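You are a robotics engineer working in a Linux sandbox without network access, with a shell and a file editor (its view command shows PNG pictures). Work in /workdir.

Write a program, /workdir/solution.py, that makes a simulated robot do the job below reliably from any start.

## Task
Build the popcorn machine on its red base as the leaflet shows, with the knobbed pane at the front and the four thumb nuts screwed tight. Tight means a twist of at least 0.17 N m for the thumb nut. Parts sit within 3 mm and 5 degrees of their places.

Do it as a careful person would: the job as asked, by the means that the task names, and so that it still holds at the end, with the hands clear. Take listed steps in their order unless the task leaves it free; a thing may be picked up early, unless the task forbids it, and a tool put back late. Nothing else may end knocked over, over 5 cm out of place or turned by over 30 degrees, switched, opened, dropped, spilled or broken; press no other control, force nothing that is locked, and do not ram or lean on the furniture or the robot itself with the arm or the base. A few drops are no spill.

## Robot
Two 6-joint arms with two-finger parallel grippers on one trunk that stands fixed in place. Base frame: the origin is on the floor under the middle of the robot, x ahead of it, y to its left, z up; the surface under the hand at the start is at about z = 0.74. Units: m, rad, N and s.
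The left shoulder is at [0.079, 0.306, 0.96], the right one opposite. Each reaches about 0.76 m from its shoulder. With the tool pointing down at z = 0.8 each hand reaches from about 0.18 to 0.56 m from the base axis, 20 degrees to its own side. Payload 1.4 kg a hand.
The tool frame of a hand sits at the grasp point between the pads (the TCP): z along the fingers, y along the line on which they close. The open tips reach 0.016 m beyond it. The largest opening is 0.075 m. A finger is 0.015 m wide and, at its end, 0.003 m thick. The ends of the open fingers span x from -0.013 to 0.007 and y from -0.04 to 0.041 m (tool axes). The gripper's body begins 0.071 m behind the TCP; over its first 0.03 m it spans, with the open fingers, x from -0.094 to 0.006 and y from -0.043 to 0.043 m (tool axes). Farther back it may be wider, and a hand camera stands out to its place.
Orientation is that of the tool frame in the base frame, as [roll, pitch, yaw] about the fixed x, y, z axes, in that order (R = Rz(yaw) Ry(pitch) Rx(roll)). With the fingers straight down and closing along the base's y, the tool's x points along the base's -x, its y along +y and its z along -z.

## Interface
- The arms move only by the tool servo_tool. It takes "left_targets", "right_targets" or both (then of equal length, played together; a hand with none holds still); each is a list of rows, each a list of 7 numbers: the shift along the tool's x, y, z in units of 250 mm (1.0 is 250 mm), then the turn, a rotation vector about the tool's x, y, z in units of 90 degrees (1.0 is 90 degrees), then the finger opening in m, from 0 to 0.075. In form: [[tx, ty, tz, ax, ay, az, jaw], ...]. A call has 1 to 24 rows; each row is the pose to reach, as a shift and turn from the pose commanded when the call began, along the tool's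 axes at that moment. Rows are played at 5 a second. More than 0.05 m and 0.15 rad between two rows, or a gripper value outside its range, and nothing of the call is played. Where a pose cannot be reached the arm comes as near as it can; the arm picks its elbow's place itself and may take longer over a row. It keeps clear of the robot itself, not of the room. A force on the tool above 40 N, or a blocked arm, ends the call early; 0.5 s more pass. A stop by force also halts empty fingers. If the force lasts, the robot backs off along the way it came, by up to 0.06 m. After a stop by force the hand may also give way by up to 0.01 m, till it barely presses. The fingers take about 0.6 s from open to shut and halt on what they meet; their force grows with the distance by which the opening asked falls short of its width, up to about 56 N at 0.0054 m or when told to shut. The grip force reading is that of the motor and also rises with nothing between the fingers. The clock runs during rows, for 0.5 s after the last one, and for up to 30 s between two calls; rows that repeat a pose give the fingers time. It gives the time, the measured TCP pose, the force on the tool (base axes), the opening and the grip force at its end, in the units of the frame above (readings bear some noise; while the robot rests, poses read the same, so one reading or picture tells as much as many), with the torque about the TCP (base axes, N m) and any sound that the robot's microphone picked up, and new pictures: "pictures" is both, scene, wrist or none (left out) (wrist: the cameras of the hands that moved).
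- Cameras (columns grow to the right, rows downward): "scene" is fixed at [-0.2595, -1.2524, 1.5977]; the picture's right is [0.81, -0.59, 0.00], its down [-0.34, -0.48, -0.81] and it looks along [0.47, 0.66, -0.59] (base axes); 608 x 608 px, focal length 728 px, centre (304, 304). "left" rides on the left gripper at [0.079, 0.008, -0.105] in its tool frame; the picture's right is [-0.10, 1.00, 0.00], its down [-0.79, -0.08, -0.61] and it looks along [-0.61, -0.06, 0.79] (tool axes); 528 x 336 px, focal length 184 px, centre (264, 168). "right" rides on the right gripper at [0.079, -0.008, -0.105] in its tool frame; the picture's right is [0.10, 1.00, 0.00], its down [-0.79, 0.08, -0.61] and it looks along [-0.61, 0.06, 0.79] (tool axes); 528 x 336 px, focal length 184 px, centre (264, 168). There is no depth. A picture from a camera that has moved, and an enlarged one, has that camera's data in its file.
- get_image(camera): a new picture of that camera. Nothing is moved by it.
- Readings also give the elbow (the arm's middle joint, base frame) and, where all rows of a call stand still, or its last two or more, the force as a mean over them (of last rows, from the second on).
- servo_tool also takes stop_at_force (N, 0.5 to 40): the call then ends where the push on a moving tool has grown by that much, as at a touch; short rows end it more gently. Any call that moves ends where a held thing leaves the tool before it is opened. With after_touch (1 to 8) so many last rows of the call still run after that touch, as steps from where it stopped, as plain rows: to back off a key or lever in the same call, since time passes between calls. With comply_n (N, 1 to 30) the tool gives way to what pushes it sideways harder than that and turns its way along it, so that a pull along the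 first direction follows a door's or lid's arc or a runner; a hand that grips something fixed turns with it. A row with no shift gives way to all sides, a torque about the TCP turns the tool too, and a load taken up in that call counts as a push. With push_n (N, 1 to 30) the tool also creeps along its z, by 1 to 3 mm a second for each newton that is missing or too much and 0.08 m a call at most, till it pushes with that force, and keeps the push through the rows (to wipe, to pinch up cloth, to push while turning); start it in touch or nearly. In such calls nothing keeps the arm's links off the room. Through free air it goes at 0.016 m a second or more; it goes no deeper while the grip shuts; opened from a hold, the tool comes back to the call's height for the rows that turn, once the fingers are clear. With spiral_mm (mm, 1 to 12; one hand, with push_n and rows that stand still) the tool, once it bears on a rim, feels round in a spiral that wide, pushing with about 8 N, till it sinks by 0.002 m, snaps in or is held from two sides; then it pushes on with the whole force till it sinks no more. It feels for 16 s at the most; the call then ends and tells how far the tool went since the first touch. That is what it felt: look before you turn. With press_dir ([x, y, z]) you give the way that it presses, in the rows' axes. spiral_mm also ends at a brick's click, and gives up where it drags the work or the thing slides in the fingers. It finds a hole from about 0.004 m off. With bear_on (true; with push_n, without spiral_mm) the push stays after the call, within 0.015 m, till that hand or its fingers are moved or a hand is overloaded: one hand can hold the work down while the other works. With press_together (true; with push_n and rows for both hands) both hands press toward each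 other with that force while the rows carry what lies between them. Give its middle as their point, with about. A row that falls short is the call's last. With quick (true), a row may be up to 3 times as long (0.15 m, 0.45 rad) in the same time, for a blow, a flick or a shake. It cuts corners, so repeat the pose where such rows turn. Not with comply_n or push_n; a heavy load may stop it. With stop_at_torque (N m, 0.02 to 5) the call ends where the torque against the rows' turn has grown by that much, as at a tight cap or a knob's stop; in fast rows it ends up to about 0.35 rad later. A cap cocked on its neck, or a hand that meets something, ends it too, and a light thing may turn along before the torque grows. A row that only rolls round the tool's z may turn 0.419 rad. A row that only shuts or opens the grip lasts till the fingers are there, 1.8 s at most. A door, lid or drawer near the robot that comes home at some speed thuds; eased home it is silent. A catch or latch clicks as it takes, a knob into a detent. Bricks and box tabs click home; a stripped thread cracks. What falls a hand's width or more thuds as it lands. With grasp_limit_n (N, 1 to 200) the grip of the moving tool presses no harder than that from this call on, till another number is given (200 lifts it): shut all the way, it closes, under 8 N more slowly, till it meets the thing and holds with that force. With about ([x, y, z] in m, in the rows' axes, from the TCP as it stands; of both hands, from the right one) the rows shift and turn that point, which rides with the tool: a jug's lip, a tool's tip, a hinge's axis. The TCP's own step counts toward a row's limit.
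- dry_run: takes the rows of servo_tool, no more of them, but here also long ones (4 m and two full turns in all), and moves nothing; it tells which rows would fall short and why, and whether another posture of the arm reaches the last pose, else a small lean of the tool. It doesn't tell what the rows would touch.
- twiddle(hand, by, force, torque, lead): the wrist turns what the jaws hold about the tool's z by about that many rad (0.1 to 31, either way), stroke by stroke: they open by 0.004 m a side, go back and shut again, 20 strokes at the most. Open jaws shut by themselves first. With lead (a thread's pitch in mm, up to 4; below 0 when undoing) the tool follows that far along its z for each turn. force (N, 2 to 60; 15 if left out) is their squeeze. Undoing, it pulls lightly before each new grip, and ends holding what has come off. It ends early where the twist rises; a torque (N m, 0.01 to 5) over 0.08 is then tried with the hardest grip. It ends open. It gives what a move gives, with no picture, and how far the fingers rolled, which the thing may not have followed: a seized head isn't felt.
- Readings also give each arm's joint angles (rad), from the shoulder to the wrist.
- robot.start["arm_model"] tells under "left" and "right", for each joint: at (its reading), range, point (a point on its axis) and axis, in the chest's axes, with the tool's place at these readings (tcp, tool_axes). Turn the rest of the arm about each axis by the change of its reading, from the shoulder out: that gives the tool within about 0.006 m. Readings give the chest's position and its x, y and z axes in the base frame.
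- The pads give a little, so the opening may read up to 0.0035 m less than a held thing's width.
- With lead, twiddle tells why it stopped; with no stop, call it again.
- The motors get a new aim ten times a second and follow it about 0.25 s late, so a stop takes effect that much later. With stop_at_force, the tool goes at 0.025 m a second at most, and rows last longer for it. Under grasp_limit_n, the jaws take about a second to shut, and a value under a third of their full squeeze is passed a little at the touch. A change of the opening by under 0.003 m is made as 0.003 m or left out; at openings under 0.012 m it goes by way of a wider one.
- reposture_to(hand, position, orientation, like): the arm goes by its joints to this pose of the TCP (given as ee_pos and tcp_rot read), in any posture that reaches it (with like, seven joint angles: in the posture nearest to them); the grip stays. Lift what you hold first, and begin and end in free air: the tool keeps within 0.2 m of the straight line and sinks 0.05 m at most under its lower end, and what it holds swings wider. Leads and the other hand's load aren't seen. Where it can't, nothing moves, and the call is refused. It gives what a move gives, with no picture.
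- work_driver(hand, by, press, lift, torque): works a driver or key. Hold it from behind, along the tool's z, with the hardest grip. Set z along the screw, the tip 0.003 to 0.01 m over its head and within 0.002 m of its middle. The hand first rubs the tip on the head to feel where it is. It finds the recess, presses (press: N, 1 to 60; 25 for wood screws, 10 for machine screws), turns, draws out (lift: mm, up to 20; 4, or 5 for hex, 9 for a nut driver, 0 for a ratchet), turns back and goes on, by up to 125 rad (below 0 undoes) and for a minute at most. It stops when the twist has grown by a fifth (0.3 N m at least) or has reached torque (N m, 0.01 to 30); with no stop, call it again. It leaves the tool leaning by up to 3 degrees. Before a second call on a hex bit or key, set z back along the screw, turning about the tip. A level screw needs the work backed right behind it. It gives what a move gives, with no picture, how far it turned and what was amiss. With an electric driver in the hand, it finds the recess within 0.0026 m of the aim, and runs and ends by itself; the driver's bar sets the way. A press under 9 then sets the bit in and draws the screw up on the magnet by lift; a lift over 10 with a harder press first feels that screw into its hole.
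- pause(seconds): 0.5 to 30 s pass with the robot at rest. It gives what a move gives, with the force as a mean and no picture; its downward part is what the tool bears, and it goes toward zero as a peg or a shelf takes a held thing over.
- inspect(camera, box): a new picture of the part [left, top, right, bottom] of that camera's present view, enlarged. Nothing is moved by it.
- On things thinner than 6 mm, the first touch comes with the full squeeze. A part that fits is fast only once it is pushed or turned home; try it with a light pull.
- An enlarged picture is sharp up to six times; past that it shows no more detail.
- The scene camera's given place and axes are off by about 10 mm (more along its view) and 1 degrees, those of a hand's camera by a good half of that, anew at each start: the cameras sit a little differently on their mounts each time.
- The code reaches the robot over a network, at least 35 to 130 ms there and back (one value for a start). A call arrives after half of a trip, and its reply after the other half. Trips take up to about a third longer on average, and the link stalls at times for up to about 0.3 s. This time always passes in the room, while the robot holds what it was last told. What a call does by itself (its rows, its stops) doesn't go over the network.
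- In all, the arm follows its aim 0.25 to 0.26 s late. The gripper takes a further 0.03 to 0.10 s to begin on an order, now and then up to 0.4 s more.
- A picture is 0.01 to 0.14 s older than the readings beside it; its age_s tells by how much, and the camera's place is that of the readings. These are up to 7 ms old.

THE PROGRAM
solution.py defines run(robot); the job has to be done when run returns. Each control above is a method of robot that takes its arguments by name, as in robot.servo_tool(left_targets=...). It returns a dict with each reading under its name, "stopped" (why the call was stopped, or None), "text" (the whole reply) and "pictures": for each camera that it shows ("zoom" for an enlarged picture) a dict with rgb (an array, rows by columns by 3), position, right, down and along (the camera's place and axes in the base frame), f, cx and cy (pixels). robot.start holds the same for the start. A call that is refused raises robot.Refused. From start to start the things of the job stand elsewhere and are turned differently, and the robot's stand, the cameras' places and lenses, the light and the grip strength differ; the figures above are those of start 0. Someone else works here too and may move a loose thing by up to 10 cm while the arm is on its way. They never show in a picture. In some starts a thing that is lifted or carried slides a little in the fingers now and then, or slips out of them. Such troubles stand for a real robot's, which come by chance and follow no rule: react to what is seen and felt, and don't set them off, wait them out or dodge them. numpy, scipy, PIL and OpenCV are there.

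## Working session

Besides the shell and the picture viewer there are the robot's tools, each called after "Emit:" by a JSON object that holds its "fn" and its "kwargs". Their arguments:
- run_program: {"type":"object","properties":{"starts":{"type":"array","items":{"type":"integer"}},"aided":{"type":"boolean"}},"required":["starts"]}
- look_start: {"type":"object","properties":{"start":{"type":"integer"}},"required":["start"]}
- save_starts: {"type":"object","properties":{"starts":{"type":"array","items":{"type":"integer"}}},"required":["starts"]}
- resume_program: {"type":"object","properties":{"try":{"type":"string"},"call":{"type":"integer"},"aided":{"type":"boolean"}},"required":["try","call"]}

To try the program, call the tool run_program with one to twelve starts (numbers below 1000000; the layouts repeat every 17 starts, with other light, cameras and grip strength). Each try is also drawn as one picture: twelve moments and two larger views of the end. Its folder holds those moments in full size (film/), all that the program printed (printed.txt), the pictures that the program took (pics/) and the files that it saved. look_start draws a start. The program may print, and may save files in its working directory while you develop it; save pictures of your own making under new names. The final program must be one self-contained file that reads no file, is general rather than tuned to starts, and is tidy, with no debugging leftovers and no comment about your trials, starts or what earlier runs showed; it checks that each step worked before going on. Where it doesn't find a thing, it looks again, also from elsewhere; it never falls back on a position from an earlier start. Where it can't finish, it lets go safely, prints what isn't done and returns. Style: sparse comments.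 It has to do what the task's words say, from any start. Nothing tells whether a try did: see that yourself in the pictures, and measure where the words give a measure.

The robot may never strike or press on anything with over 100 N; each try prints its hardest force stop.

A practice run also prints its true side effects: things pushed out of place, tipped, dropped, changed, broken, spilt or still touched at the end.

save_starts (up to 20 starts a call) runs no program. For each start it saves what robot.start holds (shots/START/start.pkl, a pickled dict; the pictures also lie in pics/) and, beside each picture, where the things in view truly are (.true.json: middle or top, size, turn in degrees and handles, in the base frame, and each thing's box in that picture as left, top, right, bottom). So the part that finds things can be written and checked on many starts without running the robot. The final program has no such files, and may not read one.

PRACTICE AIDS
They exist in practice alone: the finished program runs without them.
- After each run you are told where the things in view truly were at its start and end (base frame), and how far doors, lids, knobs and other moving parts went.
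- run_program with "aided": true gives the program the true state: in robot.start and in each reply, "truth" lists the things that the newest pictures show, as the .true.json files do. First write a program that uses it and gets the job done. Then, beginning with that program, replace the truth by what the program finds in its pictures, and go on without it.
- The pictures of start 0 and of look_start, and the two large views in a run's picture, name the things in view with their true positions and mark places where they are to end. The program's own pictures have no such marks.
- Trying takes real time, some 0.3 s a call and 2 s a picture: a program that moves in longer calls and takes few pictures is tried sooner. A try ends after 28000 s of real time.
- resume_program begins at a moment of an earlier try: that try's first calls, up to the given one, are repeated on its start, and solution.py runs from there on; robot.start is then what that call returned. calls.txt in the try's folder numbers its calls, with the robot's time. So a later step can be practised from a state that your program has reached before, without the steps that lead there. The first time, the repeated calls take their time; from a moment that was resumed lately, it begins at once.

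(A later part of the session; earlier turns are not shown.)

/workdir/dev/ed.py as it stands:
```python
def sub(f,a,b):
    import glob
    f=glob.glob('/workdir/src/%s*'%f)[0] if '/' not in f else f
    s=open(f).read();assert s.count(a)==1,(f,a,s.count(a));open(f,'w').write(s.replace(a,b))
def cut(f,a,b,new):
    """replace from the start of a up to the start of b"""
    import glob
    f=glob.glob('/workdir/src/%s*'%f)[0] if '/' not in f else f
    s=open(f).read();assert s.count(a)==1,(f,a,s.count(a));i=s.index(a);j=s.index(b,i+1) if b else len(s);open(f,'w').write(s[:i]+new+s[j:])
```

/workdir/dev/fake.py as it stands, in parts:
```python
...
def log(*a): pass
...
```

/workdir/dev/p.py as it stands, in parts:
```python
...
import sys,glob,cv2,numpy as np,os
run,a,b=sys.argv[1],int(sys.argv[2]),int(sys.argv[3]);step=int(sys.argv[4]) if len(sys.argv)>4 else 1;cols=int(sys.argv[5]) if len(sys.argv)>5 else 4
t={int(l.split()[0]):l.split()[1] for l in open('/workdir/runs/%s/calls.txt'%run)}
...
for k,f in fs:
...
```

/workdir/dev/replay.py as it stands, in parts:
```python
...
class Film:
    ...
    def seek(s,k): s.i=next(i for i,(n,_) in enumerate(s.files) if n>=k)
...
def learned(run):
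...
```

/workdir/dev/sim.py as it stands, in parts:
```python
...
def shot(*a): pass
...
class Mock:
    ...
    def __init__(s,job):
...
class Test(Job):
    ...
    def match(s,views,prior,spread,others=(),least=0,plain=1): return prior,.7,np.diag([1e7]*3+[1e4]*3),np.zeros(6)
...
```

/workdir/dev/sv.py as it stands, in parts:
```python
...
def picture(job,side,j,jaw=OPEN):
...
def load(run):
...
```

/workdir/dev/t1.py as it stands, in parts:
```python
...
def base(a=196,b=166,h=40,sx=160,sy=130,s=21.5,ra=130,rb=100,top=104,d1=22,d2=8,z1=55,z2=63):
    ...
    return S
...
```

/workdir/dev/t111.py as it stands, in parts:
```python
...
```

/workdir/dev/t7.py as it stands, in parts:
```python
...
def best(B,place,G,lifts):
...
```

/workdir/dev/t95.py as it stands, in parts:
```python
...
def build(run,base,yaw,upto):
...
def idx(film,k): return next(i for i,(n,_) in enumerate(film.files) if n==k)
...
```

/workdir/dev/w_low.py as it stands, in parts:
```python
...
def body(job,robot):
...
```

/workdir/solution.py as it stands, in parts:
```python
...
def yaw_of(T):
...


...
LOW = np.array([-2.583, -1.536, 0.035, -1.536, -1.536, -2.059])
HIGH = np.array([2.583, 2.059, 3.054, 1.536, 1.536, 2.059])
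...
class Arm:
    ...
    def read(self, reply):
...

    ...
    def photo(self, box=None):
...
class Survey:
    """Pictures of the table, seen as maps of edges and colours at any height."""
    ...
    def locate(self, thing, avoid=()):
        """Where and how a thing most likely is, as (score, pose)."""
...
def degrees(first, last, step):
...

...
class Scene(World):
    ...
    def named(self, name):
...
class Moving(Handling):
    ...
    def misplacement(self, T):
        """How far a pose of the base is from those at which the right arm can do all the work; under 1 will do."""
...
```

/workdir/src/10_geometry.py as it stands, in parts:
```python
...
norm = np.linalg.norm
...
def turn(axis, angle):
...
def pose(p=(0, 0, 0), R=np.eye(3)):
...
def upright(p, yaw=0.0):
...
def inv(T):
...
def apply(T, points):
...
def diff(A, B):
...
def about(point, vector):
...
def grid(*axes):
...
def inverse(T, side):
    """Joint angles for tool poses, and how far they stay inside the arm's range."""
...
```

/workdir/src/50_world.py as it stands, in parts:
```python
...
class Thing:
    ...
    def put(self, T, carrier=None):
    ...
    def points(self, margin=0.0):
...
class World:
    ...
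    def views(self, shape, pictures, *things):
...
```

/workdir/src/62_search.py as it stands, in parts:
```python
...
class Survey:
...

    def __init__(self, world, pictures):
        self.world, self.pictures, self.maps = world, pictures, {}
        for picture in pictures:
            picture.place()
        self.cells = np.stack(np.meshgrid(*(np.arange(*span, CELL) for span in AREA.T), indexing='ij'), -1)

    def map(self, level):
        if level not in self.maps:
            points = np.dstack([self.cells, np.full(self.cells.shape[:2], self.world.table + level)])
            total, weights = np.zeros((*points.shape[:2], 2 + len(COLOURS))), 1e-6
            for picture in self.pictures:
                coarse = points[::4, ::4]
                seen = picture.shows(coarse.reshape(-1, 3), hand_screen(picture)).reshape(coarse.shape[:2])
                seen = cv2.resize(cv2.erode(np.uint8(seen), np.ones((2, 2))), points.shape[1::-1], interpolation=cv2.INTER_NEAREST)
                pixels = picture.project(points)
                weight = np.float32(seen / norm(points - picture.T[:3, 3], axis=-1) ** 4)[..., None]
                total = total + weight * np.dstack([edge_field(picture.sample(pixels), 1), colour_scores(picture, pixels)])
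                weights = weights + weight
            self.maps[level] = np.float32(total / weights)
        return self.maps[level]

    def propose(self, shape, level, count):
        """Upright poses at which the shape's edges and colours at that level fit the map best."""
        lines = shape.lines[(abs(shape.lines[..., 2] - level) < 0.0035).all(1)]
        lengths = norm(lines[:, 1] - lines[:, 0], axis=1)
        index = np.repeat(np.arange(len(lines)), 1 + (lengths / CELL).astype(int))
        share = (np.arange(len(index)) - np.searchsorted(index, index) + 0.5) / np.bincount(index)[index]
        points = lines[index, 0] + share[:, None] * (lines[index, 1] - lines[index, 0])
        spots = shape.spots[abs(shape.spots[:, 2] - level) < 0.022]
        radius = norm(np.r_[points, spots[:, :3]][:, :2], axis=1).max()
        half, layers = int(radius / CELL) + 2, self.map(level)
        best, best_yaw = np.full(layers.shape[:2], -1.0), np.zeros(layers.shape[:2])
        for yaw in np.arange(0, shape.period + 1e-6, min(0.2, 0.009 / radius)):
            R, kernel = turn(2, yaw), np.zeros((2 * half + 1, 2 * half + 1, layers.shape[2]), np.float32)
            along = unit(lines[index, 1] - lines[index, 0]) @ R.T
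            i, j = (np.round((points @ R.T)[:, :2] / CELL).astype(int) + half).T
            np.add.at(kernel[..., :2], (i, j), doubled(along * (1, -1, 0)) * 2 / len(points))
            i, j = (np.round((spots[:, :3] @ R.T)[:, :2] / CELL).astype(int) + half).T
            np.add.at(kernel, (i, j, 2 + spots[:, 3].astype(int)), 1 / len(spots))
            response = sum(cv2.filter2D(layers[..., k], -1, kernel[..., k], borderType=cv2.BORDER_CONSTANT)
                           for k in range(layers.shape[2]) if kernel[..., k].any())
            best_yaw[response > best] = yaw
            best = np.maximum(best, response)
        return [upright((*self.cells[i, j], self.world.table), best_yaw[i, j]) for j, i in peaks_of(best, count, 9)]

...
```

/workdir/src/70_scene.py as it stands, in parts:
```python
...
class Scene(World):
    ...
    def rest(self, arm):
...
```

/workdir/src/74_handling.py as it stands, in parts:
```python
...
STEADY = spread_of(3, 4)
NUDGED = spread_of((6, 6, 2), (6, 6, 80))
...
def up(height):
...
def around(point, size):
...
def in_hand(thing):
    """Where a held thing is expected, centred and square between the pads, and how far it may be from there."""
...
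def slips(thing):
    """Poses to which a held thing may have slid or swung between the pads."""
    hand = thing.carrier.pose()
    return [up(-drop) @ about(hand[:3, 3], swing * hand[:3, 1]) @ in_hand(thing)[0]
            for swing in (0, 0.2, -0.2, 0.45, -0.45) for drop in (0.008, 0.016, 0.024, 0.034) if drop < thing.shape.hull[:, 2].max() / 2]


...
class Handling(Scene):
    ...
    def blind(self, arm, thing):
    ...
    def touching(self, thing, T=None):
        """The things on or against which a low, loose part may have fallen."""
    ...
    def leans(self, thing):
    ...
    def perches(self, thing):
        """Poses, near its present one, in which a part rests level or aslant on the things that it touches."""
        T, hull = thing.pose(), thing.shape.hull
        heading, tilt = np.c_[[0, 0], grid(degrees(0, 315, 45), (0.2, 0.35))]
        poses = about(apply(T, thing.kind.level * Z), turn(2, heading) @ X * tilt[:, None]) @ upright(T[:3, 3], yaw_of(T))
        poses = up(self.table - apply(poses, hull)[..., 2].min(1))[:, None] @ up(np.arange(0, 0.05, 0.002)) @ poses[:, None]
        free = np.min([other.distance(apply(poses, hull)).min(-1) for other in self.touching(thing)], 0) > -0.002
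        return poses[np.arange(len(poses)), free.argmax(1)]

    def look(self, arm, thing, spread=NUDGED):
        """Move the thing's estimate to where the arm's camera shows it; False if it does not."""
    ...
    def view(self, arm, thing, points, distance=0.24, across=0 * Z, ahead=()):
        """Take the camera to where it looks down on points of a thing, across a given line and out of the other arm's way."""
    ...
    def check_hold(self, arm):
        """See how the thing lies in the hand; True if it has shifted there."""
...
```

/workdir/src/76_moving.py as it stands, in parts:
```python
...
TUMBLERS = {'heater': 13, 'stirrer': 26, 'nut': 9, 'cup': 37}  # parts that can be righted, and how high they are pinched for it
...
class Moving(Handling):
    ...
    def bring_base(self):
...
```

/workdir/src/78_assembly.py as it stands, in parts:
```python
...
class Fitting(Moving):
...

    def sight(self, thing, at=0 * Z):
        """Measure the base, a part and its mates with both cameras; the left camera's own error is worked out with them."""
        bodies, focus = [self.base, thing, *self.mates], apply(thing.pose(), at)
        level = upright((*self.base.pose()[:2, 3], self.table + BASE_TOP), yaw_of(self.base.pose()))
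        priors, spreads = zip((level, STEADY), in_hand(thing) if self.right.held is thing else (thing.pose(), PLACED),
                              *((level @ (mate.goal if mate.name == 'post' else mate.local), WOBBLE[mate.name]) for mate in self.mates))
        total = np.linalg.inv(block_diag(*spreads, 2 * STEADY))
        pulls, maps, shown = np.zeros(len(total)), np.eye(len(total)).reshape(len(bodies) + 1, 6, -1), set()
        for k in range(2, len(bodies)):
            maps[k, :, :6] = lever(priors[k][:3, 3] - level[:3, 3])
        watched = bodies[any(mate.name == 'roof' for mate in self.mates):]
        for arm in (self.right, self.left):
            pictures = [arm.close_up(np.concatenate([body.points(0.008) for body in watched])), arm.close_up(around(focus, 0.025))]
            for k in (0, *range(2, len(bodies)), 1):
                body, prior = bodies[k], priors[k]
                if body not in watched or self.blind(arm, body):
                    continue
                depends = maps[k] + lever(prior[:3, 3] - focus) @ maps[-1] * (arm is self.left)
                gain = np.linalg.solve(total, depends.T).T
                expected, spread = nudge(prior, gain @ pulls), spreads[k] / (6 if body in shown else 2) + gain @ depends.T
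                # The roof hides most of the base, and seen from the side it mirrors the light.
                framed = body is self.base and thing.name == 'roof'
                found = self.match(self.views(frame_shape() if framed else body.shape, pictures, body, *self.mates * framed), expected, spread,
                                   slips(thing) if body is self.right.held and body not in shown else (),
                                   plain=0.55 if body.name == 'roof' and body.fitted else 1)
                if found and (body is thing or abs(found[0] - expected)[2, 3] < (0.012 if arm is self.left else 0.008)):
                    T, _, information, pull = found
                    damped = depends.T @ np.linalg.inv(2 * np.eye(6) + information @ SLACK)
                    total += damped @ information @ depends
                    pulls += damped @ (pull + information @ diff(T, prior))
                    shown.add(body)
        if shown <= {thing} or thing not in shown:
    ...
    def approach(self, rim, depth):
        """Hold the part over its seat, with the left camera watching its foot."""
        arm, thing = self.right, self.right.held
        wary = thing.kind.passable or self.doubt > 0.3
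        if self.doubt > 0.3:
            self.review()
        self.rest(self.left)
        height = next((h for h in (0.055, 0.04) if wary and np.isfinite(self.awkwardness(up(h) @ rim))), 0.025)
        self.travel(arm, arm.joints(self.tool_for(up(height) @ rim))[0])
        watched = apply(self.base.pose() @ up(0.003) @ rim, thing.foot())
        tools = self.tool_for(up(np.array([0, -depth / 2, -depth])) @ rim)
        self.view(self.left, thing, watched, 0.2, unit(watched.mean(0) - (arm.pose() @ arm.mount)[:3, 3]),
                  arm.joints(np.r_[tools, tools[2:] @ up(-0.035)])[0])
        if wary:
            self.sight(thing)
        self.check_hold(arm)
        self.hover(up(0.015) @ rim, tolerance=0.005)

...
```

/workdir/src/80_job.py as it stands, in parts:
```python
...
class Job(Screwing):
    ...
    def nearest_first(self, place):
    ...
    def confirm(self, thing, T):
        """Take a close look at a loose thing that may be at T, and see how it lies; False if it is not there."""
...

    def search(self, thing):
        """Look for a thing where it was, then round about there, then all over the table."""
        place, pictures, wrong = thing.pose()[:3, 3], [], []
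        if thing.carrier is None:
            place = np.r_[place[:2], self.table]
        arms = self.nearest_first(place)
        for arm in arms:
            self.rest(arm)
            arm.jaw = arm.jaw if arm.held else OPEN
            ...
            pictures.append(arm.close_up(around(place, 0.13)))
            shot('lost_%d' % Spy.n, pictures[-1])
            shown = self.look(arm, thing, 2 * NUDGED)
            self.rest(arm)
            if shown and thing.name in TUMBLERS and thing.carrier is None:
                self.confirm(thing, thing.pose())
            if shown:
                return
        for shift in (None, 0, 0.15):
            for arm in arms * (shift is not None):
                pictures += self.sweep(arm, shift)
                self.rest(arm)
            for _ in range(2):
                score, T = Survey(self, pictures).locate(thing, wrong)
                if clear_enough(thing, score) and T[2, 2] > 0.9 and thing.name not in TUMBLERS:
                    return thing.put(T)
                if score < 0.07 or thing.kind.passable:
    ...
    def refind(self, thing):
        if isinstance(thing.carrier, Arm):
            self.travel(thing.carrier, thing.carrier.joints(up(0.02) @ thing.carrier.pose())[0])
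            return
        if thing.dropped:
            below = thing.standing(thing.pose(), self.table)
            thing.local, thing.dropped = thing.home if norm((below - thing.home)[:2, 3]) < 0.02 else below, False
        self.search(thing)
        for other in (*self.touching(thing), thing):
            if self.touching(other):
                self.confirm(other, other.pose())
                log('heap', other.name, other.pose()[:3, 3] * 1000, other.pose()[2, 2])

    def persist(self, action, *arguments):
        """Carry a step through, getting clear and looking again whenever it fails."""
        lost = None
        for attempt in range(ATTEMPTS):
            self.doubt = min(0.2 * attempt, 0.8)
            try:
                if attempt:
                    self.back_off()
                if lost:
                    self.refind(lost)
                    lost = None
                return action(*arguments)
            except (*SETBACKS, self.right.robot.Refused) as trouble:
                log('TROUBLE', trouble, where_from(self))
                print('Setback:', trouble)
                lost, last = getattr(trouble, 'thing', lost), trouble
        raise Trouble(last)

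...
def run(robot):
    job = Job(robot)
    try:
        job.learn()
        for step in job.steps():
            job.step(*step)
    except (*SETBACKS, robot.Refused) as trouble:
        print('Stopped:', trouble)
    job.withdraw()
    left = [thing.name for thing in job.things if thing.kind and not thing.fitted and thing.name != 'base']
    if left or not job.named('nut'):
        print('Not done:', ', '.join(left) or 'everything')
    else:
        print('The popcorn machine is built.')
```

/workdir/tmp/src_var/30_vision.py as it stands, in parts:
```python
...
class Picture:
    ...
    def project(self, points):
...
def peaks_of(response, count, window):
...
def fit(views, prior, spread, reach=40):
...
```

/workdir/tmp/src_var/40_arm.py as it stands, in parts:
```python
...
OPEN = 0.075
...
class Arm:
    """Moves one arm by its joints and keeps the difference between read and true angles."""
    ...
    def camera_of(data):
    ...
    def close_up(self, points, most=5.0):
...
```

View /workdir/tmp/x.png

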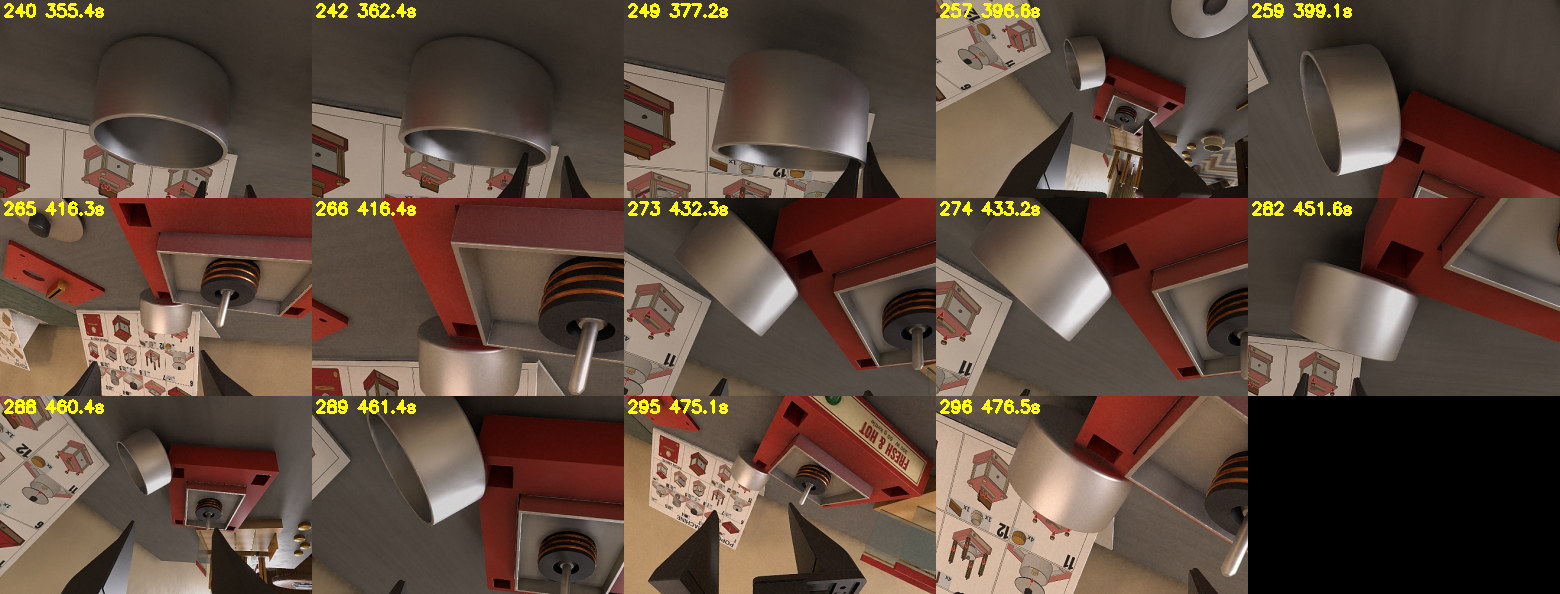

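```bash
cd /workdir && cp -r src src_bak21 && cd dev && cat > e120.py <<'E'
from ed import *
sub('74','''    """Poses to which a held thing may have slid or swung between the pads."""
    hand = thing.carrier.pose()
    return [up(-drop) @ about(hand[:3, 3], swing * hand[:3, 1]) @ in_hand(thing)[0]
            for swing in (0, 0.2, -0.2, 0.45, -0.45) for drop in (0.008, 0.016, 0.024, 0.034) if drop < thing.shape.hull[:, 2].max() / 2]
''','''    """Poses to which a held thing may have slid or swung between the pads, after the one in which it was gripped."""
    hand = thing.carrier.pose()
    return [hand @ inv(thing.grip)] + [up(-drop) @ about(hand[:3, 3], swing * hand[:3, 1]) @ in_hand(thing)[0] for swing in (0, 0.2, -0.2, 0.45, -0.45)
                                       for drop in (0.008, 0.016, 0.024, 0.034) if drop < thing.shape.hull[:, 2].max() / 2]
''')
sub('78','''    def sight(self, thing, at=0 * Z):
        """Measure the base, a part and its mates with both cameras; the left camera's own error is worked out with them."""
        bodies, focus = [self.base, thing, *self.mates], apply(thing.pose(), at)
''','''    def weigh_hold(self, thing, pictures):
        """Where the held part seems to have slid or swung, let both cameras decide how it lies in the hand."""
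        prior, spread = in_hand(thing)
        near, far = (self.views(thing.shape, pictures[arm], thing) for arm in (self.right, self.left))
        found = self.match(near, prior, spread, slips(thing))
        rivals = [T for T in (slips(thing)[0], found[0] if found else prior) if norm(diff(T, prior) * (1, 1, 1, 0.06, 0.06, 0.06)) > 0.006]
        if rivals:
            thing.put(max((prior, *rivals), key=lambda T: fit(near, T, spread, 50)[1] + fit(far, T, spread + 2 * STEADY, 50)[1]), self.right)
            log('   weighed', diff(thing.pose(), prior) * 1000)

    def sight(self, thing, at=0 * Z):
        """Measure the base, a part and its mates with both cameras; the left camera's own error is worked out with them."""
        bodies, focus, held = [self.base, thing, *self.mates], apply(thing.pose(), at), self.right.held is thing
        watched = bodies[any(mate.name == 'roof' for mate in self.mates):]
        subjects = np.concatenate([body.points(0.008) for body in watched]), around(focus, 0.025)
        pictures = {arm: [arm.close_up(points) for points in subjects] for arm in (self.right, self.left)}
        if held and not self.blind(self.right, thing):
            self.weigh_hold(thing, pictures)
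''')
sub('78','''in_hand(thing) if self.right.held is thing else''','''in_hand(thing) if held else''')
sub('78','''        watched = bodies[any(mate.name == 'roof' for mate in self.mates):]
        for arm in (self.right, self.left):
            pictures = [arm.close_up(np.concatenate([body.points(0.008) for body in watched])), arm.close_up(around(focus, 0.025))]
            for k in''','''        for arm in pictures:
            for k in''')
sub('78','''body.shape, pictures, body, *self.mates * framed), expected, spread,
                                   slips(thing) if body is self.right.held and body not in shown else (),''','''body.shape, pictures[arm], body, *self.mates * framed), expected, spread,
                                   slips(thing) if held and body is thing and arm is self.left and thing not in shown else (),''')
sub('78','''        if wary:
            self.sight(thing)
        self.check_hold(arm)
''','''        if wary or self.check_hold(arm):
            self.sight(thing)
''')
cut('80','''    def search(self, thing):''','''        for shift in (None, 0, 0.15):''','''    def look_about(self, thing, pictures):
        """Look for a thing close to where it is thought to be, with each camera in turn."""
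        place = thing.pose()[:3, 3]
        if thing.carrier is None:
            place = np.r_[place[:2], self.table]
        for arm in self.nearest_first(place):
            try:
                self.view(arm, thing, around(place + 0.05 * Z, 0.03), 0.28)
            except Trouble:
                continue
            pictures.append(arm.close_up(around(place, 0.13)))
            shot('lost_%d' % Spy.n, pictures[-1])
            shown = self.look(arm, thing, 2 * NUDGED)
            self.rest(arm)
            if shown and thing.name in TUMBLERS and thing.carrier is None:
                self.confirm(thing, thing.pose())
            if shown:
                return True
        return False

    def search(self, thing):
        """Look for a thing where it was, where it was taken from, round about there, then all over the table."""
        before, pictures, wrong = (thing.carrier, thing.local), [], []
        arms = self.nearest_first(thing.pose()[:3, 3])
        for arm in arms:
            self.rest(arm)
            arm.jaw = arm.jaw if arm.held else OPEN
        if self.look_about(thing, pictures):
            return
        if norm(diff(thing.home, thing.pose())[:3]) > 0.01:
            thing.put(thing.home)
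            if self.look_about(thing, pictures):
                return
            thing.carrier, thing.local = before
''')
E
python e120.py; cat ed.py; cd ..; sed -n '/def search/,/def refind/p' src/80_job.py; cat dev/fake.py | head -30; ls tmp/cal_046*
```

```text
def sub(f,a,b):
    import glob
    f=glob.glob('/workdir/src/%s*'%f)[0] if '/' not in f else f
    s=open(f).read();assert s.count(a)==1,(f,a,s.count(a));open(f,'w').write(s.replace(a,b))
def cut(f,a,b,new):
    """replace from the start of a up to the start of b"""
    import glob
    f=glob.glob('/workdir/src/%s*'%f)[0] if '/' not in f else f
    s=open(f).read();assert s.count(a)==1,(f,a,s.count(a));i=s.index(a);j=s.index(b,i+1) if b else len(s);open(f,'w').write(s[:i]+new+s[j:])
    def search(self, thing):
        """Look for a thing where it was, where it was taken from, round about there, then all over the table."""
        before, pictures, wrong = (thing.carrier, thing.local), [], []
        arms = self.nearest_first(thing.pose()[:3, 3])
        for arm in arms:
            self.rest(arm)
            arm.jaw = arm.jaw if arm.held else OPEN
        if self.look_about(thing, pictures):
            return
        if norm(diff(thing.home, thing.pose())[:3]) > 0.01:
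            thing.put(thing.home)
            if self.look_about(thing, pictures):
                return
            thing.carrier, thing.local = before
        for shift in (None, 0, 0.15):
            for arm in arms * (shift is not None):
                pictures += self.sweep(arm, shift)
                self.rest(arm)
            for _ in range(2):
                score, T = Survey(self, pictures).locate(thing, wrong)
                if clear_enough(thing, score) and T[2, 2] > 0.9 and thing.name not in TUMBLERS:
                    return thing.put(T)
                if score < 0.07 or thing.kind.passable:
                    break
                if self.confirm(thing, T):
                    return
                wrong.append(Thing('wrong place', thing.shape, T))
        raise Trouble('the %s was not found again' % thing.name)

    def refind(self, thing):
exec(open('/workdir/dev/load.py').read())
import time,types
def log(*a): pass
def fakejob(path='/workdir/runs/013_start7/cp_learn.pkl',cls=None):
    n,things,arms,rest,start=pickle.load(open(path,'rb'));robot=types.SimpleNamespace(start=start);job=(cls or Job)(robot);vars(job).update(rest)
    for d in things:
        t=Thing(d['name'],None,None);vars(t).update(d);job.things.append(t)
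        if d['shape'] is None: t.kind=KINDS[t.name];t.shape=t.kind.shape
        else: t.kind=None;t.shape=Shape();vars(t.shape).update(d['shape'])
    def deref(c): return c and(getattr(job,c[1]) if c[0]=='arm' else job.things[c[1]])
    for t in job.things: t.carrier=deref(t.carrier)
    for k,d in arms.items(): a=getattr(job,k);vars(a).update(d);a.held=deref(a.held)
    if not hasattr(job,'table_side'): job.table_side=min(-.56,min(t.points()[:,1].min() for t in job.things if t.kind and not t.fitted))
    job.base=job.named('base')[0];return job
from lay import layout
NAMES={'popcorn machine base':'base','steel pan':'pan','heater ring':'heater','popping pot':'pot','brass stirrer':'stirrer','popping pot lid':'lid','corner post':'post','serving pane':'knobbed pane','machine roof':'roof','popcorn sign':'sign','kernel cup':'cup','thumb nut':'nut'}
def fakeworld(k):
    job=fakejob();job.things=[];job.table=.74
    for a in(job.left,job.right): a.offset=a.offset*0;a.shift=np.zeros(3)
    for t in layout(k):
        n=NAMES.get(t['name'],t['name']);c=t['centre'];yaw=np.radians(t['yaw'])
        if n=='sign':
            R=upright((c[0],c[1],.74),yaw)
            for (name,rack,_,slots),T in zip(RACKS,(R,upright((c[0]+.1,c[1]+.155,.74),yaw))):
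                job.things.append(Thing(name,rack,T))
                for kind,at in slots: job.add(kind,T@pose(np.array(at)*MM))
            job.table_edge=c[0]-.138
        elif n in KINDS and 'pane' not in n and n!='post': job.add(n,upright((c[0],c[1],.74+KINDS[n].floor+.002*(n=='roof')),yaw))
    job.table_side=min(t.points()[:,1].min() for t in job.things if t.kind)
    job.base=job.named('base')[0];return job
tmp/cal_046_start126.pkl
tmp/cal_046_start131.pkl
tmp/cal_046_start132.pkl
```

```bash
cd /workdir && ./build.sh >/dev/null 2>&1; cat build.sh dev/load.py; cp tmp/final_046.py solution.py; python dev/t111.py 2>&1 | grep -v "fit\|leans\|   sight" | head -20; cat > dev/t113.py <<'E'
exec(open('/workdir/dev/t95.py').read().split("if __name__")[0])
job,film=learned('046_start126');B=job.base.pose();job,film=build('046_start126',B[:2,3],np.degrees(yaw_of(B)),2);th=job.named('pot')[0];R,L=job.right,job.left
np.set_printoptions(precision=3);print(B[:3,3],np.degrees(yaw_of(B)),th.pose()[:3,3],job.misplacement(B))
def arm_of(k):
    d=json.load(open(film.files[idx(film,k)][1]));best=None
    for a in(R,L):
        q=film.pose(a,idx(film,k));e=np.minimum(q-LOW,HIGH-q).min()
    return
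def pic(k,a):
    film.seek(k);return film.photo(a)
job.doubt=.2;th.home=th.pose()
for ks in([(257,R)],[(257,R),(265,L)],[(273,R)],[(282,R)],[(288,R)]):
    for a in(R,L): a.q=a.first;a.gap=.075
    P=[pic(k,a) for k,a in ks]
    for a in(R,L): a.q=a.first
    sc,T=Survey(job,P).locate(th);print(ks[-1][0],round(sc,2),T[:3,3],apply(T,.025*Z),np.degrees(np.arccos(T[2,2])),T[:3,2])
E
python dev/t113.py
```

```text
#!/bin/bash
# ./build.sh [wrapper.py] : concatenates src (and the development harness and a wrapper) into solution.py
cd /workdir; cat src/*.py > solution.py
if [ -n "$1" ]; then cat dev/harness.py dev/$1 >> solution.py; fi
python -m py_compile solution.py && wc -l < solution.py
import glob,sys,pickle
sys.path.insert(0,'/workdir/dev')
for _f in sorted(glob.glob('/workdir/src/*.py')): exec(compile(open(_f).read(),_f,'exec'))
np.set_printoptions(precision=3,suppress=True,linewidth=200)
from util import mont
import inspect as _insp
def defaults(f): return {k:v.default for k,v in _insp.signature(f).parameters.items() if v.default is not _insp._empty and not isinstance(v.default,bool)}
def draw(views,T,z=1,gamma=1):
    shape,pic,screens=views
    im=cv2.resize(np.uint8((pic.rgb/255.)**gamma*255),None,fx=z,fy=z,interpolation=cv2.INTER_CUBIC)
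    for u,v in edge_points(shape,T,pic,screens,5)[1]: cv2.circle(im,(int(((u+.5)*z-.5)*16),int(((v+.5)*z-.5)*16)),9,(0,255,255),-1,cv2.LINE_AA,4)
    return im
def fitdims(make,par,obs,R=(8,5,3,3),free=None,sd=3.):
    """obs: [T, [(kwargs,picture,screens)], spread]"""
    par=dict(par);keys=free or list(par);T0=[o[0].copy() for o in obs];n=len(keys)
    for reach in R:
        B=[];cache={}
        for m,(T,views,spread) in enumerate(obs):
            for kw,p,sc in views:
                key=str(kw)
                if key not in cache: cache[key]=[make(**kw,**par)]+[make(**kw,**{**par,k:par[k]+.1}) for k in keys]
                sh,*alt=cache[key];pts,px,nr=edge_points(sh,T,p,sc,3)
                if not len(pts): continue
                eye=apply(inv(T),p.T[:3,3]);S=sh.segments(eye);L=apply(inv(T),pts);D=S[:,1]-S[:,0]
                t=np.clip(((L[:,None]-S[:,0])*D).sum(2)/((D*D).sum(1)+1e-18),0,1);i=norm(S[:,0]+t[...,None]*D-L[:,None],axis=2).argmin(1);t=t[np.arange(len(i)),i][:,None]
                J=np.zeros((len(pts),n+6*len(obs)));J[:,n+6*m:n+6*m+6]=edge_jacobian(p,T,pts,nr)
                for k,a in enumerate(alt):
                    A=a.segments(eye)[i];J[:,k]=((p.project(apply(T,A[:,0]+t*(A[:,1]-A[:,0])))-px)*nr).sum(1)/.1
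                B.append((J,*edge_candidates(p,px,nr,reach+2)))
        J,C,Q=map(np.concatenate,zip(*B));d=np.zeros(J.shape[1])
        P=np.diag(np.concatenate([[sd]*n]+[o[2] for o in obs])**-2.);e=np.concatenate([[0]*n]+[diff(a,o[0]) for a,o in zip(T0,obs)])
        for sig in np.geomspace(reach/2,max(reach/6,.6),10):
            r,w=soft_match(C-(J@d)[:,None],Q,sig);H=J.T@(J*w[:,None])+P;d+=np.linalg.solve(H,J.T@(w*r)+P@(e-d))
        for k,key in enumerate(keys): par[key]+=d[k]
        for m,o in enumerate(obs): o[0]=nudge(o[0],d[n+6*m:n+6*m+6])
    s=np.sqrt(np.diag(np.linalg.inv(H)))
    print(', '.join('%s=%.2f(%.2f)'%(k,par[k],x) for k,x in zip(keys,s)))
    return par
[ 0.6 -0.2  0.8] [ 0.4 -0.5  0.7] [ -7.8 -10.2   3.1 -24.7  -5.4   7.3]
0.5048361511968735 [ 0.4 -0.7  0.7]
169 True
174 True
grip [-62.5   0.   22. ] 40.000000000000014 [ -2.4   4.4   1.9  -8.7  13.8 -30.9]
180 look  at [ 451.6 -322.3   -2.7  -31.4   13.5 1927.1] hand [-2.8 -0.4  1.4  1.1 -1.6 13.5] base [ 582.5 -176.4  788.2] -74.6 q [-56.  41.  98.   2.   0.  -3.]
187 look  at [   2.5   -4.5   87.3   -8.     1.2 3136.1] hand [-3.4 -0.1  1.6  0.1 -2.4  6.5] base [ 582.5 -176.4  788.2] -74.6 q [ 6. 38. 80. 23. -6. -8.]
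   weighed [ 0.  0.  0.  0. -0. -0.]
192 sight at [    0.6    -0.5    71.9    12.4    -0.4 -3138.7] hand [-3.   0.6  1.5 -1.4 -2.7 12.6] base [ 583.5 -177.4  787.8] -74.7 q [ 6. 40. 81. 21. -6. -8.]
   weighed [ 0.  0.  0.  0. -0.  0.]
198 sight at [   -0.6     0.3    62.1    -2.9     2.7 -3136.5] hand [-3.   0.5  1.2  1.8 -2.6 10.8] base [ 584.1 -177.7  788.2] -74.7 q [ 6. 41. 82. 19. -6. -8.]
205 sight at [   -0.9     8.9    80.4   -13.6   790.9 -3033.8] hand [-2.6  0.1  1.1  0.3  0.6 10.5] base [ 586.6 -177.5  789.6] -74.7 q [  4.  32. 114. -34. -11.  -4.]
211 sight at [    0.5    11.3    84.1     1.    804.3 -3023.6] hand [-2.6  0.2  1.1  0.   0.5 10.4] base [ 586.1 -176.9  789.2] -74.8 q [  4.  32. 114. -34. -11.  -4.]
218 sight at [    1.     19.     91.     -2.2   851.  -3012.3] hand [-2.8  0.1  1.2 -1.3 -0.1  9.1] base [ 585.6 -176.   788.3] -74.7 q [  4.  33. 113. -36. -11.  -4.]
   weighed [ 0.  0.  0. -0. -0.  0.]
231 sight at [    0.5    17.     90.6   -10.1   616.7 -3076.7] hand [  -3.3    0.4    5.3   -0.8 -153.5    6.2] base [ 584.8 -175.4  788.9] -74.7 q [  4.  33. 113. -36. -11.  -4.]
249 look  at [   -2.      4.6   126.6   -22.3  1300.9 -2840.5] hand [  -3.6    0.3    5.3   -3.8 -155.8    7.3] base [ 584.8 -175.4  788.9] -74.7 q [  3.  40. 127. -85. -14.   2.]
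   weighed [ 0.  0.  0. -0.  0. -0.]
271 sight at [    1.2     7.1   158.    -10.4  1322.3 -2830.6] hand [  -3.6    0.3    5.7    1.3 -153.8    9.6] base [ 584.3 -173.7  790. ] -74.7 q [  3.  35. 127. -80. -13.   2.]
[ 0.575 -0.168  0.789] -107.99486748047819 [ 0.684 -0.367  0.738] 3.7383578907571513
257 0.53 [0.244 0.066 0.739] [0.244 0.066 0.764] 0.050134381484636746 [ 0.    -0.001  1.   ]
265 0.53 [0.244 0.066 0.739] [0.244 0.066 0.764] 0.050134381484636746 [ 0.    -0.001  1.   ]
273 0.19 [ 0.752 -0.289  0.739] [ 0.751 -0.289  0.764] 1.9650194565653174 [-0.034 -0.004  0.999]
282 0.18 [ 0.672 -0.295  0.739] [ 0.67  -0.294  0.764] 5.4470058322968145 [-0.089  0.033  0.995]
288 0.28 [0.383 0.213 0.739] [0.383 0.213 0.764] 0.504402029636791 [-0.008 -0.003  1.   ]
```

```bash
cd /workdir && cat >> dev/t95.py <<'E'
E
cat > dev/t113.py <<'E'
exec(open('/workdir/dev/t95.py').read().split("if __name__")[0])
job,film=learned('046_start126');B=job.base.pose();job,film=build('046_start126',B[:2,3],np.degrees(yaw_of(B)),2);th=job.named('pot')[0];R,L=job.right,job.left
np.set_printoptions(precision=3)
def arm_of(k):
    d=json.load(open(film.files[idx(film,k)][1]));out=[]
    for a in(R,L):
        T=Arm.camera_of(d)@inv(a.given_mount);q,room=inverse(T,a.side);out.append((round(float(room),2),abs(d['f']/job.right.robot.start['pictures'][a.name]['f'])))
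    return out
def pic(k,a):
    film.seek(k);return film.photo(a)
if __name__=='__main__':
    for k in (249,257,259,265,266,273,274,282,288,289,295,296,303,304,307,308,317): print(k,arm_of(k),json.load(open(film.files[idx(film,k)][1]))['position'])
    print([(t.name,t.pose()[:2,3].round(2).tolist()) for t in job.things if t.name in('lid','roof','cup','stirrer','nut')])
E
python dev/t113.py; python dev/p.py 046_start126 303 375 1 5
```

```text
249 [(0.28, 1.9569951007076756), (-2.29, 1.9569951007076756)] [0.5533, -0.3776, 0.8589]
257 [(0.54, 1.25748502994012), (-2.32, 1.25748502994012)] [0.5304, -0.4492, 0.9911]
259 [(0.54, 3.0141535111594995), (-2.32, 3.0141535111594995)] [0.5304, -0.4492, 0.991]
265 [(0.65, 1.8241698421339143), (0.3, 1.8241698421339143)] [0.3903, -0.1047, 0.9124]
266 [(0.65, 3.6243875884594448), (0.3, 3.6243875884594448)] [0.3903, -0.1047, 0.9124]
273 [(0.55, 2.3968426782798042), (-1.92, 2.3968426782798042)] [0.4946, -0.3577, 0.9493]
274 [(0.55, 2.7234621665759393), (-1.92, 2.7234621665759393)] [0.4946, -0.3577, 0.9493]
282 [(0.26, 2.623298856831791), (-1.74, 2.623298856831791)] [0.4937, -0.2882, 0.9425]
288 [(0.26, 1.3946652150244965), (-2.38, 1.3946652150244965)] [0.5246, -0.4264, 0.9936]
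289 [(0.26, 3.0370168753402287), (-2.38, 3.0370168753402287)] [0.5246, -0.4264, 0.9936]
295 [(0.85, 1.2754491017964074), (0.12, 1.2754491017964074)] [0.3654, -0.1939, 0.9261]
296 [(0.85, 3.9825802939575397), (0.12, 3.9825802939575397)] [0.3655, -0.1938, 0.9259]
303 [(-0.1, 4.020141535111596), (0.51, 4.020141535111596)] [0.3129, 0.2255, 0.9615]
304 [(-0.1, 4.99129014697877), (0.51, 4.99129014697877)] [0.3128, 0.2255, 0.9614]
307 [(-0.93, 2.136091453456723), (0.48, 2.136091453456723)] [0.2858, 0.3467, 0.8836]
308 [(-0.93, 2.4300489929232443), (0.48, 2.4300489929232443)] [0.2858, 0.3467, 0.8836]
317 [(0.62, 2.4311377245508985), (0.46, 2.4311377245508985)] [0.2334, 0.1051, 0.9067]
[('roof', [0.62, -0.58]), ('lid', [0.49, -0.38]), ('cup', [0.34, -0.08]), ('stirrer', [0.35, -0.24]), ('nut', [0.35, 0.07]), ('nut', [0.32, 0.13]), ('nut', [0.32, 0.19]), ('nut', [0.36, -0.0])]
20
```

View /workdir/tmp/x.png

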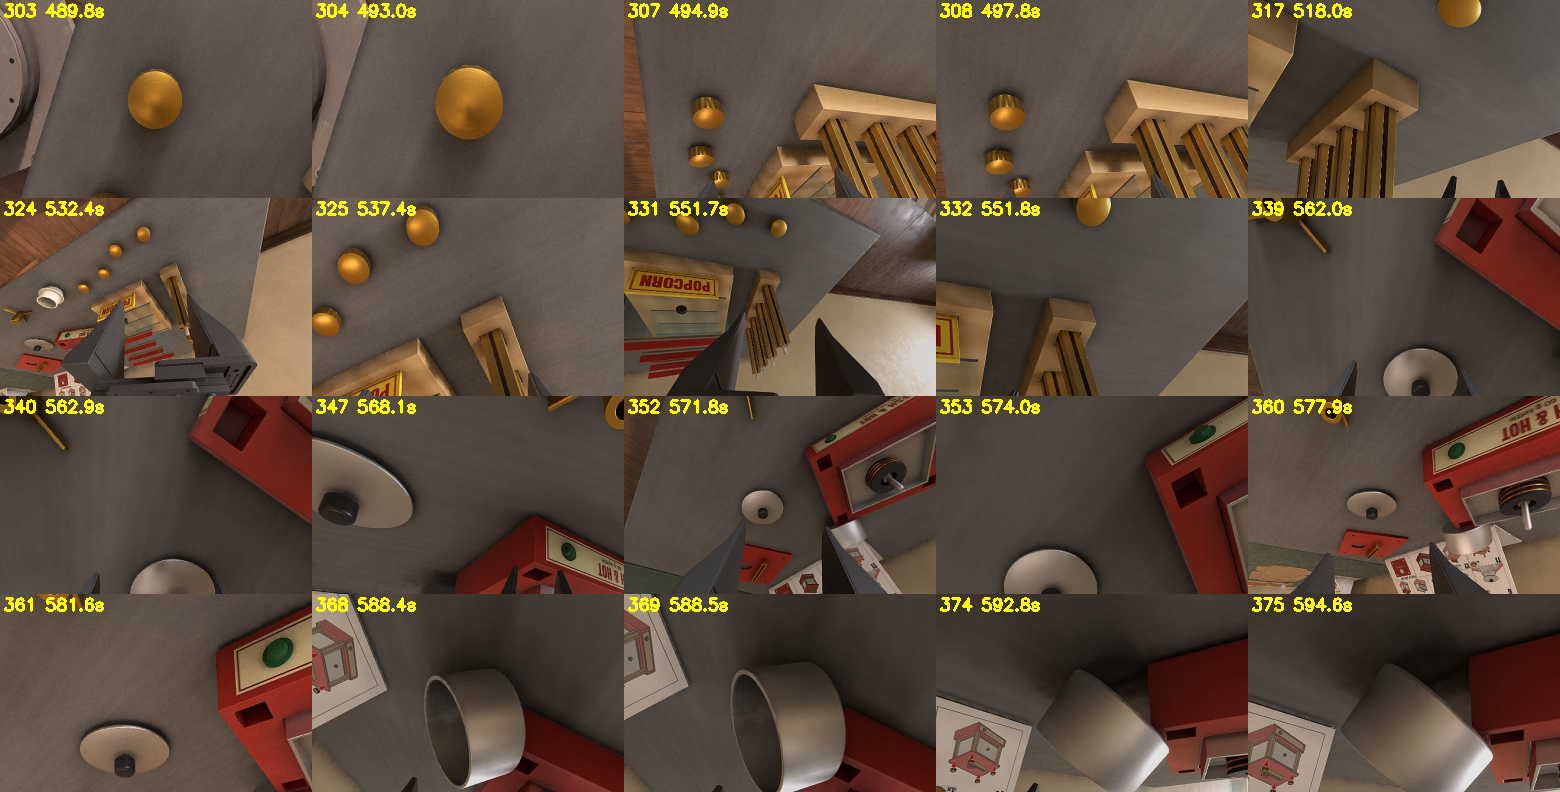

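```bash
cd /workdir/dev && cat > e121.py <<'E'
from ed import *
sub('62','''    def __init__(self, world, pictures):
        self.world, self.pictures, self.maps = world, pictures, {}''','''    def __init__(self, world, pictures, reach=np.inf):
        self.world, self.pictures, self.reach, self.maps = world, pictures, reach, {}''')
sub('62','''                pixels = picture.project(points)
                weight = np.float32(seen / norm(points - picture.T[:3, 3], axis=-1) ** 4)[..., None]''','''                pixels, far = picture.project(points), norm(points - picture.T[:3, 3], axis=-1)
                weight = np.float32(seen * (far < self.reach) / far ** 4)[..., None]''')
sub('62','''for j, i in peaks_of(best, count, 9)]''','''for j, i in peaks_of(best, count, 9) if best[i, j] > 0]''')
sub('74','''        heading, tilt = np.c_[[0, 0], grid(degrees(0, 315, 45), (0.2, 0.35))]
''','''        props = self.touching(thing)
        heading, tilt = np.c_[[0, 0], grid(degrees(0, 315, 45), (0.2, 0.35) + (0.6, 0.85) * (self.base in props))]
''')
sub('74','''for other in self.touching(thing)], 0) > -0.002''','''for other in props], 0) > -0.002''')
E
python e121.py; cd ..; cat > dev/t114.py <<'E'
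exec(open('/workdir/dev/t113.py').read().split("if __name__")[0])
job.doubt=.2;th.home=th.pose();VERB[0]=0
def rest():
    for a in(R,L): a.q=a.first;a.gap=.075
def show(tag,T): print(tag,apply(T,.025*Z),round(np.degrees(np.arccos(T[2,2]))),T[:3,2])
for ks in([(257,R)],[(257,R),(265,L)],[(288,R),(295,L)]):
    rest();P=[pic(k,a) for k,a in ks];rest()
    for reach in(.45,):
        sc,T=Survey(job,P,reach).locate(th);show('%d %.2f'%(ks[-1][0],sc),T)
for k in(259,274,282,289,369,375):
  for xy in((.672,-.295),(.69,-.30),(.655,-.27)):
    rest();th.put(upright((*xy,job.table),0));film.seek(k);R.q=film.pose(R,film.i);t=time.time();ok=job.look(R,th);show('look %d %s %s %.2f %.1fs'%(k,job.leans(th),ok,OVER[-1][4],time.time()-t),th.pose())
E
python dev/t114.py
```

```text
Traceback (most recent call last):
  File "/workdir/dev/t114.py", line 1, in <module>
    exec(open('/workdir/dev/t113.py').read().split("if __name__")[0])
    ~~~~^^^^^^^^^^^^^^^^^^^^^^^^^^^^^^^^^^^^^^^^^^^^^^^^^^^^^^^^^^^^^
  File "<string>", line 1
    exec(open('/workdir/dev/t95.py').read().split("
                                                  ^
SyntaxError: unterminated string literal (detected at line 1)
```

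```bash
cd /workdir && sed -i "1s/.*/exec(open('\/workdir\/dev\/t113.py').read().rsplit('if __name__',1)[0])/" dev/t114.py && python dev/t114.py
```

```text
257 0.19 [ 0.659 -0.296  0.764] 2 [ 0.017 -0.022  1.   ]
265 0.21 [ 0.802 -0.234  0.764] 16 [ 0.273 -0.008  0.962]
295 0.16 [ 0.657 -0.299  0.763] 5 [ 0.062 -0.055  0.997]
look 259 True True 0.66 1.4s [ 0.662 -0.289  0.787] 45 [ 0.669 -0.21   0.713]
look 259 False False 0.00 0.3s [ 0.69  -0.3    0.764] 0 [0. 0. 1.]
look 259 True False 0.00 2.3s [ 0.655 -0.27   0.764] 0 [0. 0. 1.]
look 274 True False 0.00 2.7s [ 0.672 -0.295  0.764] 0 [0. 0. 1.]
look 274 False False 0.00 0.3s [ 0.69  -0.3    0.764] 0 [0. 0. 1.]
look 274 True False 0.00 2.6s [ 0.655 -0.27   0.764] 0 [0. 0. 1.]
look 282 True False 0.00 2.5s [ 0.672 -0.295  0.764] 0 [0. 0. 1.]
look 282 False False 0.00 0.3s [ 0.69  -0.3    0.764] 0 [0. 0. 1.]
look 282 True False 0.00 2.6s [ 0.655 -0.27   0.764] 0 [0. 0. 1.]
look 289 True True 0.65 1.2s [ 0.662 -0.289  0.787] 44 [ 0.668 -0.212  0.714]
look 289 False False 0.00 0.3s [ 0.69  -0.3    0.764] 0 [0. 0. 1.]
look 289 True False 0.00 2.5s [ 0.655 -0.27   0.764] 0 [0. 0. 1.]
look 369 True True 0.50 2.5s [ 0.662 -0.29   0.787] 44 [ 0.671 -0.186  0.717]
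look 369 False False 0.00 0.3s [ 0.69  -0.3    0.764] 0 [0. 0. 1.]
look 369 True False 0.00 2.0s [ 0.655 -0.27   0.764] 0 [0. 0. 1.]
look 375 True True 0.62 1.1s [ 0.661 -0.291  0.786] 46 [ 0.687 -0.192  0.7  ]
look 375 False False 0.00 0.3s [ 0.69  -0.3    0.764] 0 [0. 0. 1.]
look 375 True True 0.61 1.8s [ 0.67  -0.283  0.802] 47 [-0.518  0.51   0.686]
```

```bash
cd /workdir/dev && cat > e122.py <<'E'
from ed import *
sub('80','''Survey(self, pictures).locate(thing, wrong)''','''Survey(self, pictures, 0.45 if shift is None else 1).locate(thing, wrong)''')
sub('80','''        self.search(thing)
        for other in''','''        # A part that has fallen against the base drops back once that is drawn away.
        if self.doubt > 0.5 and not self.drags and thing.carrier is None and thing is not self.base:
            self.bring_base()
        self.search(thing)
        for other in''')
E
python e122.py; cd ..; for d in runs/046_* runs/043_* runs/037_*; do echo "$d: $(tail -n 1 $d/calls.txt | cut -d' ' -f2) $(cat $d/printed.txt | sed 's/Setback: //; s/The popcorn machine is built./OK/; s/the //' | uniq -c | awk '{$1=$1};1' | cut -c1-60 | head -12 | tr '\n' ';')"; done
```

```text
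runs/046_start124: 3246.8 2 stirrer is not where it was;1 post is not where it was;1 OK;
runs/046_start125: 3013.5 1 OK;
runs/046_start126: 1104.8 7 pot is not where it was;1 pot was not found again;4 pot could not be brought within reach;1 Stopped: pot could not be brought within reach;1 Not done: sign, knobbed pane, narrow pane, narrow pane, wi;
runs/046_start127: 3098.8 1 OK;
runs/046_start128: 2942.5 1 OK;
runs/046_start129: 3082.3 1 OK;
runs/046_start130: 3284.1 1 lid is not where it was;1 left arm is held back;1 right arm is held back;1 OK;
runs/046_start131: 711.6 2 right arm is held back;10 pan is not where it was;1 Stopped: pan is not where it was;2 right arm was stopped on its way;1 Not done: sign, knobbed pane, narrow pane, narrow pane, wi;
runs/046_start132: 4801.8 1 knobbed pane could not be held over its place;1 right arm is held back;1 sign is not where it was;11 sign was not found again;1 Stopped: sign was not found again;1 Not done: sign;
runs/046_start133: 2907.1 1 pot is not where it was;1 OK;
runs/046_start134: 2937.9 1 nut is not where it was;1 OK;
runs/046_start135: 4571.1 1 right arm is held back;1 wide pane did not go in;1 knobbed pane is not where it was;2 knobbed pane could not be held over its place;1 knobbed pane is not where it was;1 knobbed pane does not sit right;1 OK;
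runs/043_start112: 2806.1 1 lid is not where it was;1 roof is not where it was;1 post is not where it was;11 post was not found again;1 Stopped: post was not found again;1 Not done: sign, knobbed pane, narrow pane, narrow pane, wi;
runs/043_start113: 4439.6 1 pan is not where it was;1 right arm is held back;1 sign is not where it was;2 sign did not go in;2 right arm is held back;1 sign did not go in;1 sign could not be held over its place;1 right arm is held back;1 sign could not be held over its place;1 right arm is held back;1 OK;
runs/043_start114: 3502.3 1 Looking again: heater was not found;1 pan is not where it was;1 OK;
runs/043_start115: 2479.4 1 stirrer is not where it was;1 narrow pane does not sit right;1 right arm is held back;1 roof did not go in;10 right arm is held back;1 Stopped: right arm is held back;1 roof is not where it was;1 Not done: sign, roof, cup, nut, nut, nut, nut;
runs/043_start116: 2785.5 1 OK;
runs/043_start117: 2839.4 1 left arm was stopped on its way;1 OK;
runs/043_start118: 3645.6 1 OK;
runs/043_start119: 3149.4 2 wide pane did not go in;1 OK;
runs/043_start120: 773.0 12 right arm was stopped on its way;1 Stopped: right arm was stopped on its way;12 right arm was stopped on its way;1 While withdrawing: right arm was stopped on its way;1 Not done: sign, knobbed pane, narrow pane, narrow pane, wi;
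runs/043_start121: 2740.7 1 roof is not where it was;1 OK;
runs/043_start122: 2820.9 1 heater did not go in;1 OK;
runs/043_start123: 2930.4 1 roof is not where it was;1 OK;
runs/037_start100: 2849.6 1 OK;
runs/037_start101: 2202.5 2 narrow pane could not be held over its place;1 narrow pane did not go in;1 narrow pane could not be held over its place;2 right arm is held back;1 narrow pane could not be held over its place;2 narrow pane is not where it was;1 narrow pane could not be held over its place;1 narrow pane did not go in;1 narrow pane could not be held over its place;1 Stopped: narrow pane could not be held over its place;2 right arm is held back;1 Not done: sign, knobbed pane, narrow pane, narrow pane, wi;
runs/037_start102: 2928.7 1 nut missed its stud;1 OK;
runs/037_start103: 2911.4 1 nut is not where it was;1 OK;
runs/037_start104: 2659.1 1 OK;
runs/037_start105: 2969.8 1 nut is not where it was;1 OK;
runs/037_start106: 2919.8 1 pan is not where it was;1 knobbed pane did not go in;1 OK;
runs/037_start107: 3316.4 1 stirrer is not where it was;1 OK;
runs/037_start108: 3314.3 1 roof did not go in;1 OK;
runs/037_start109: 3284.2 1 right arm is held back;1 OK;
runs/037_start110: 2893.5 1 right arm is held back;1 right arm was stopped on its way;1 OK;
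runs/037_start111: 850.8 1 pan does not sit right;1 heater is not where it was;1 heater was not found again;1 heater is not where it was;3 heater was not found again;6 heater could not be brought within reach;1 Stopped: heater could not be brought within reach;1 Not done: sign, knobbed pane, narrow pane, narrow pane, wi;
```

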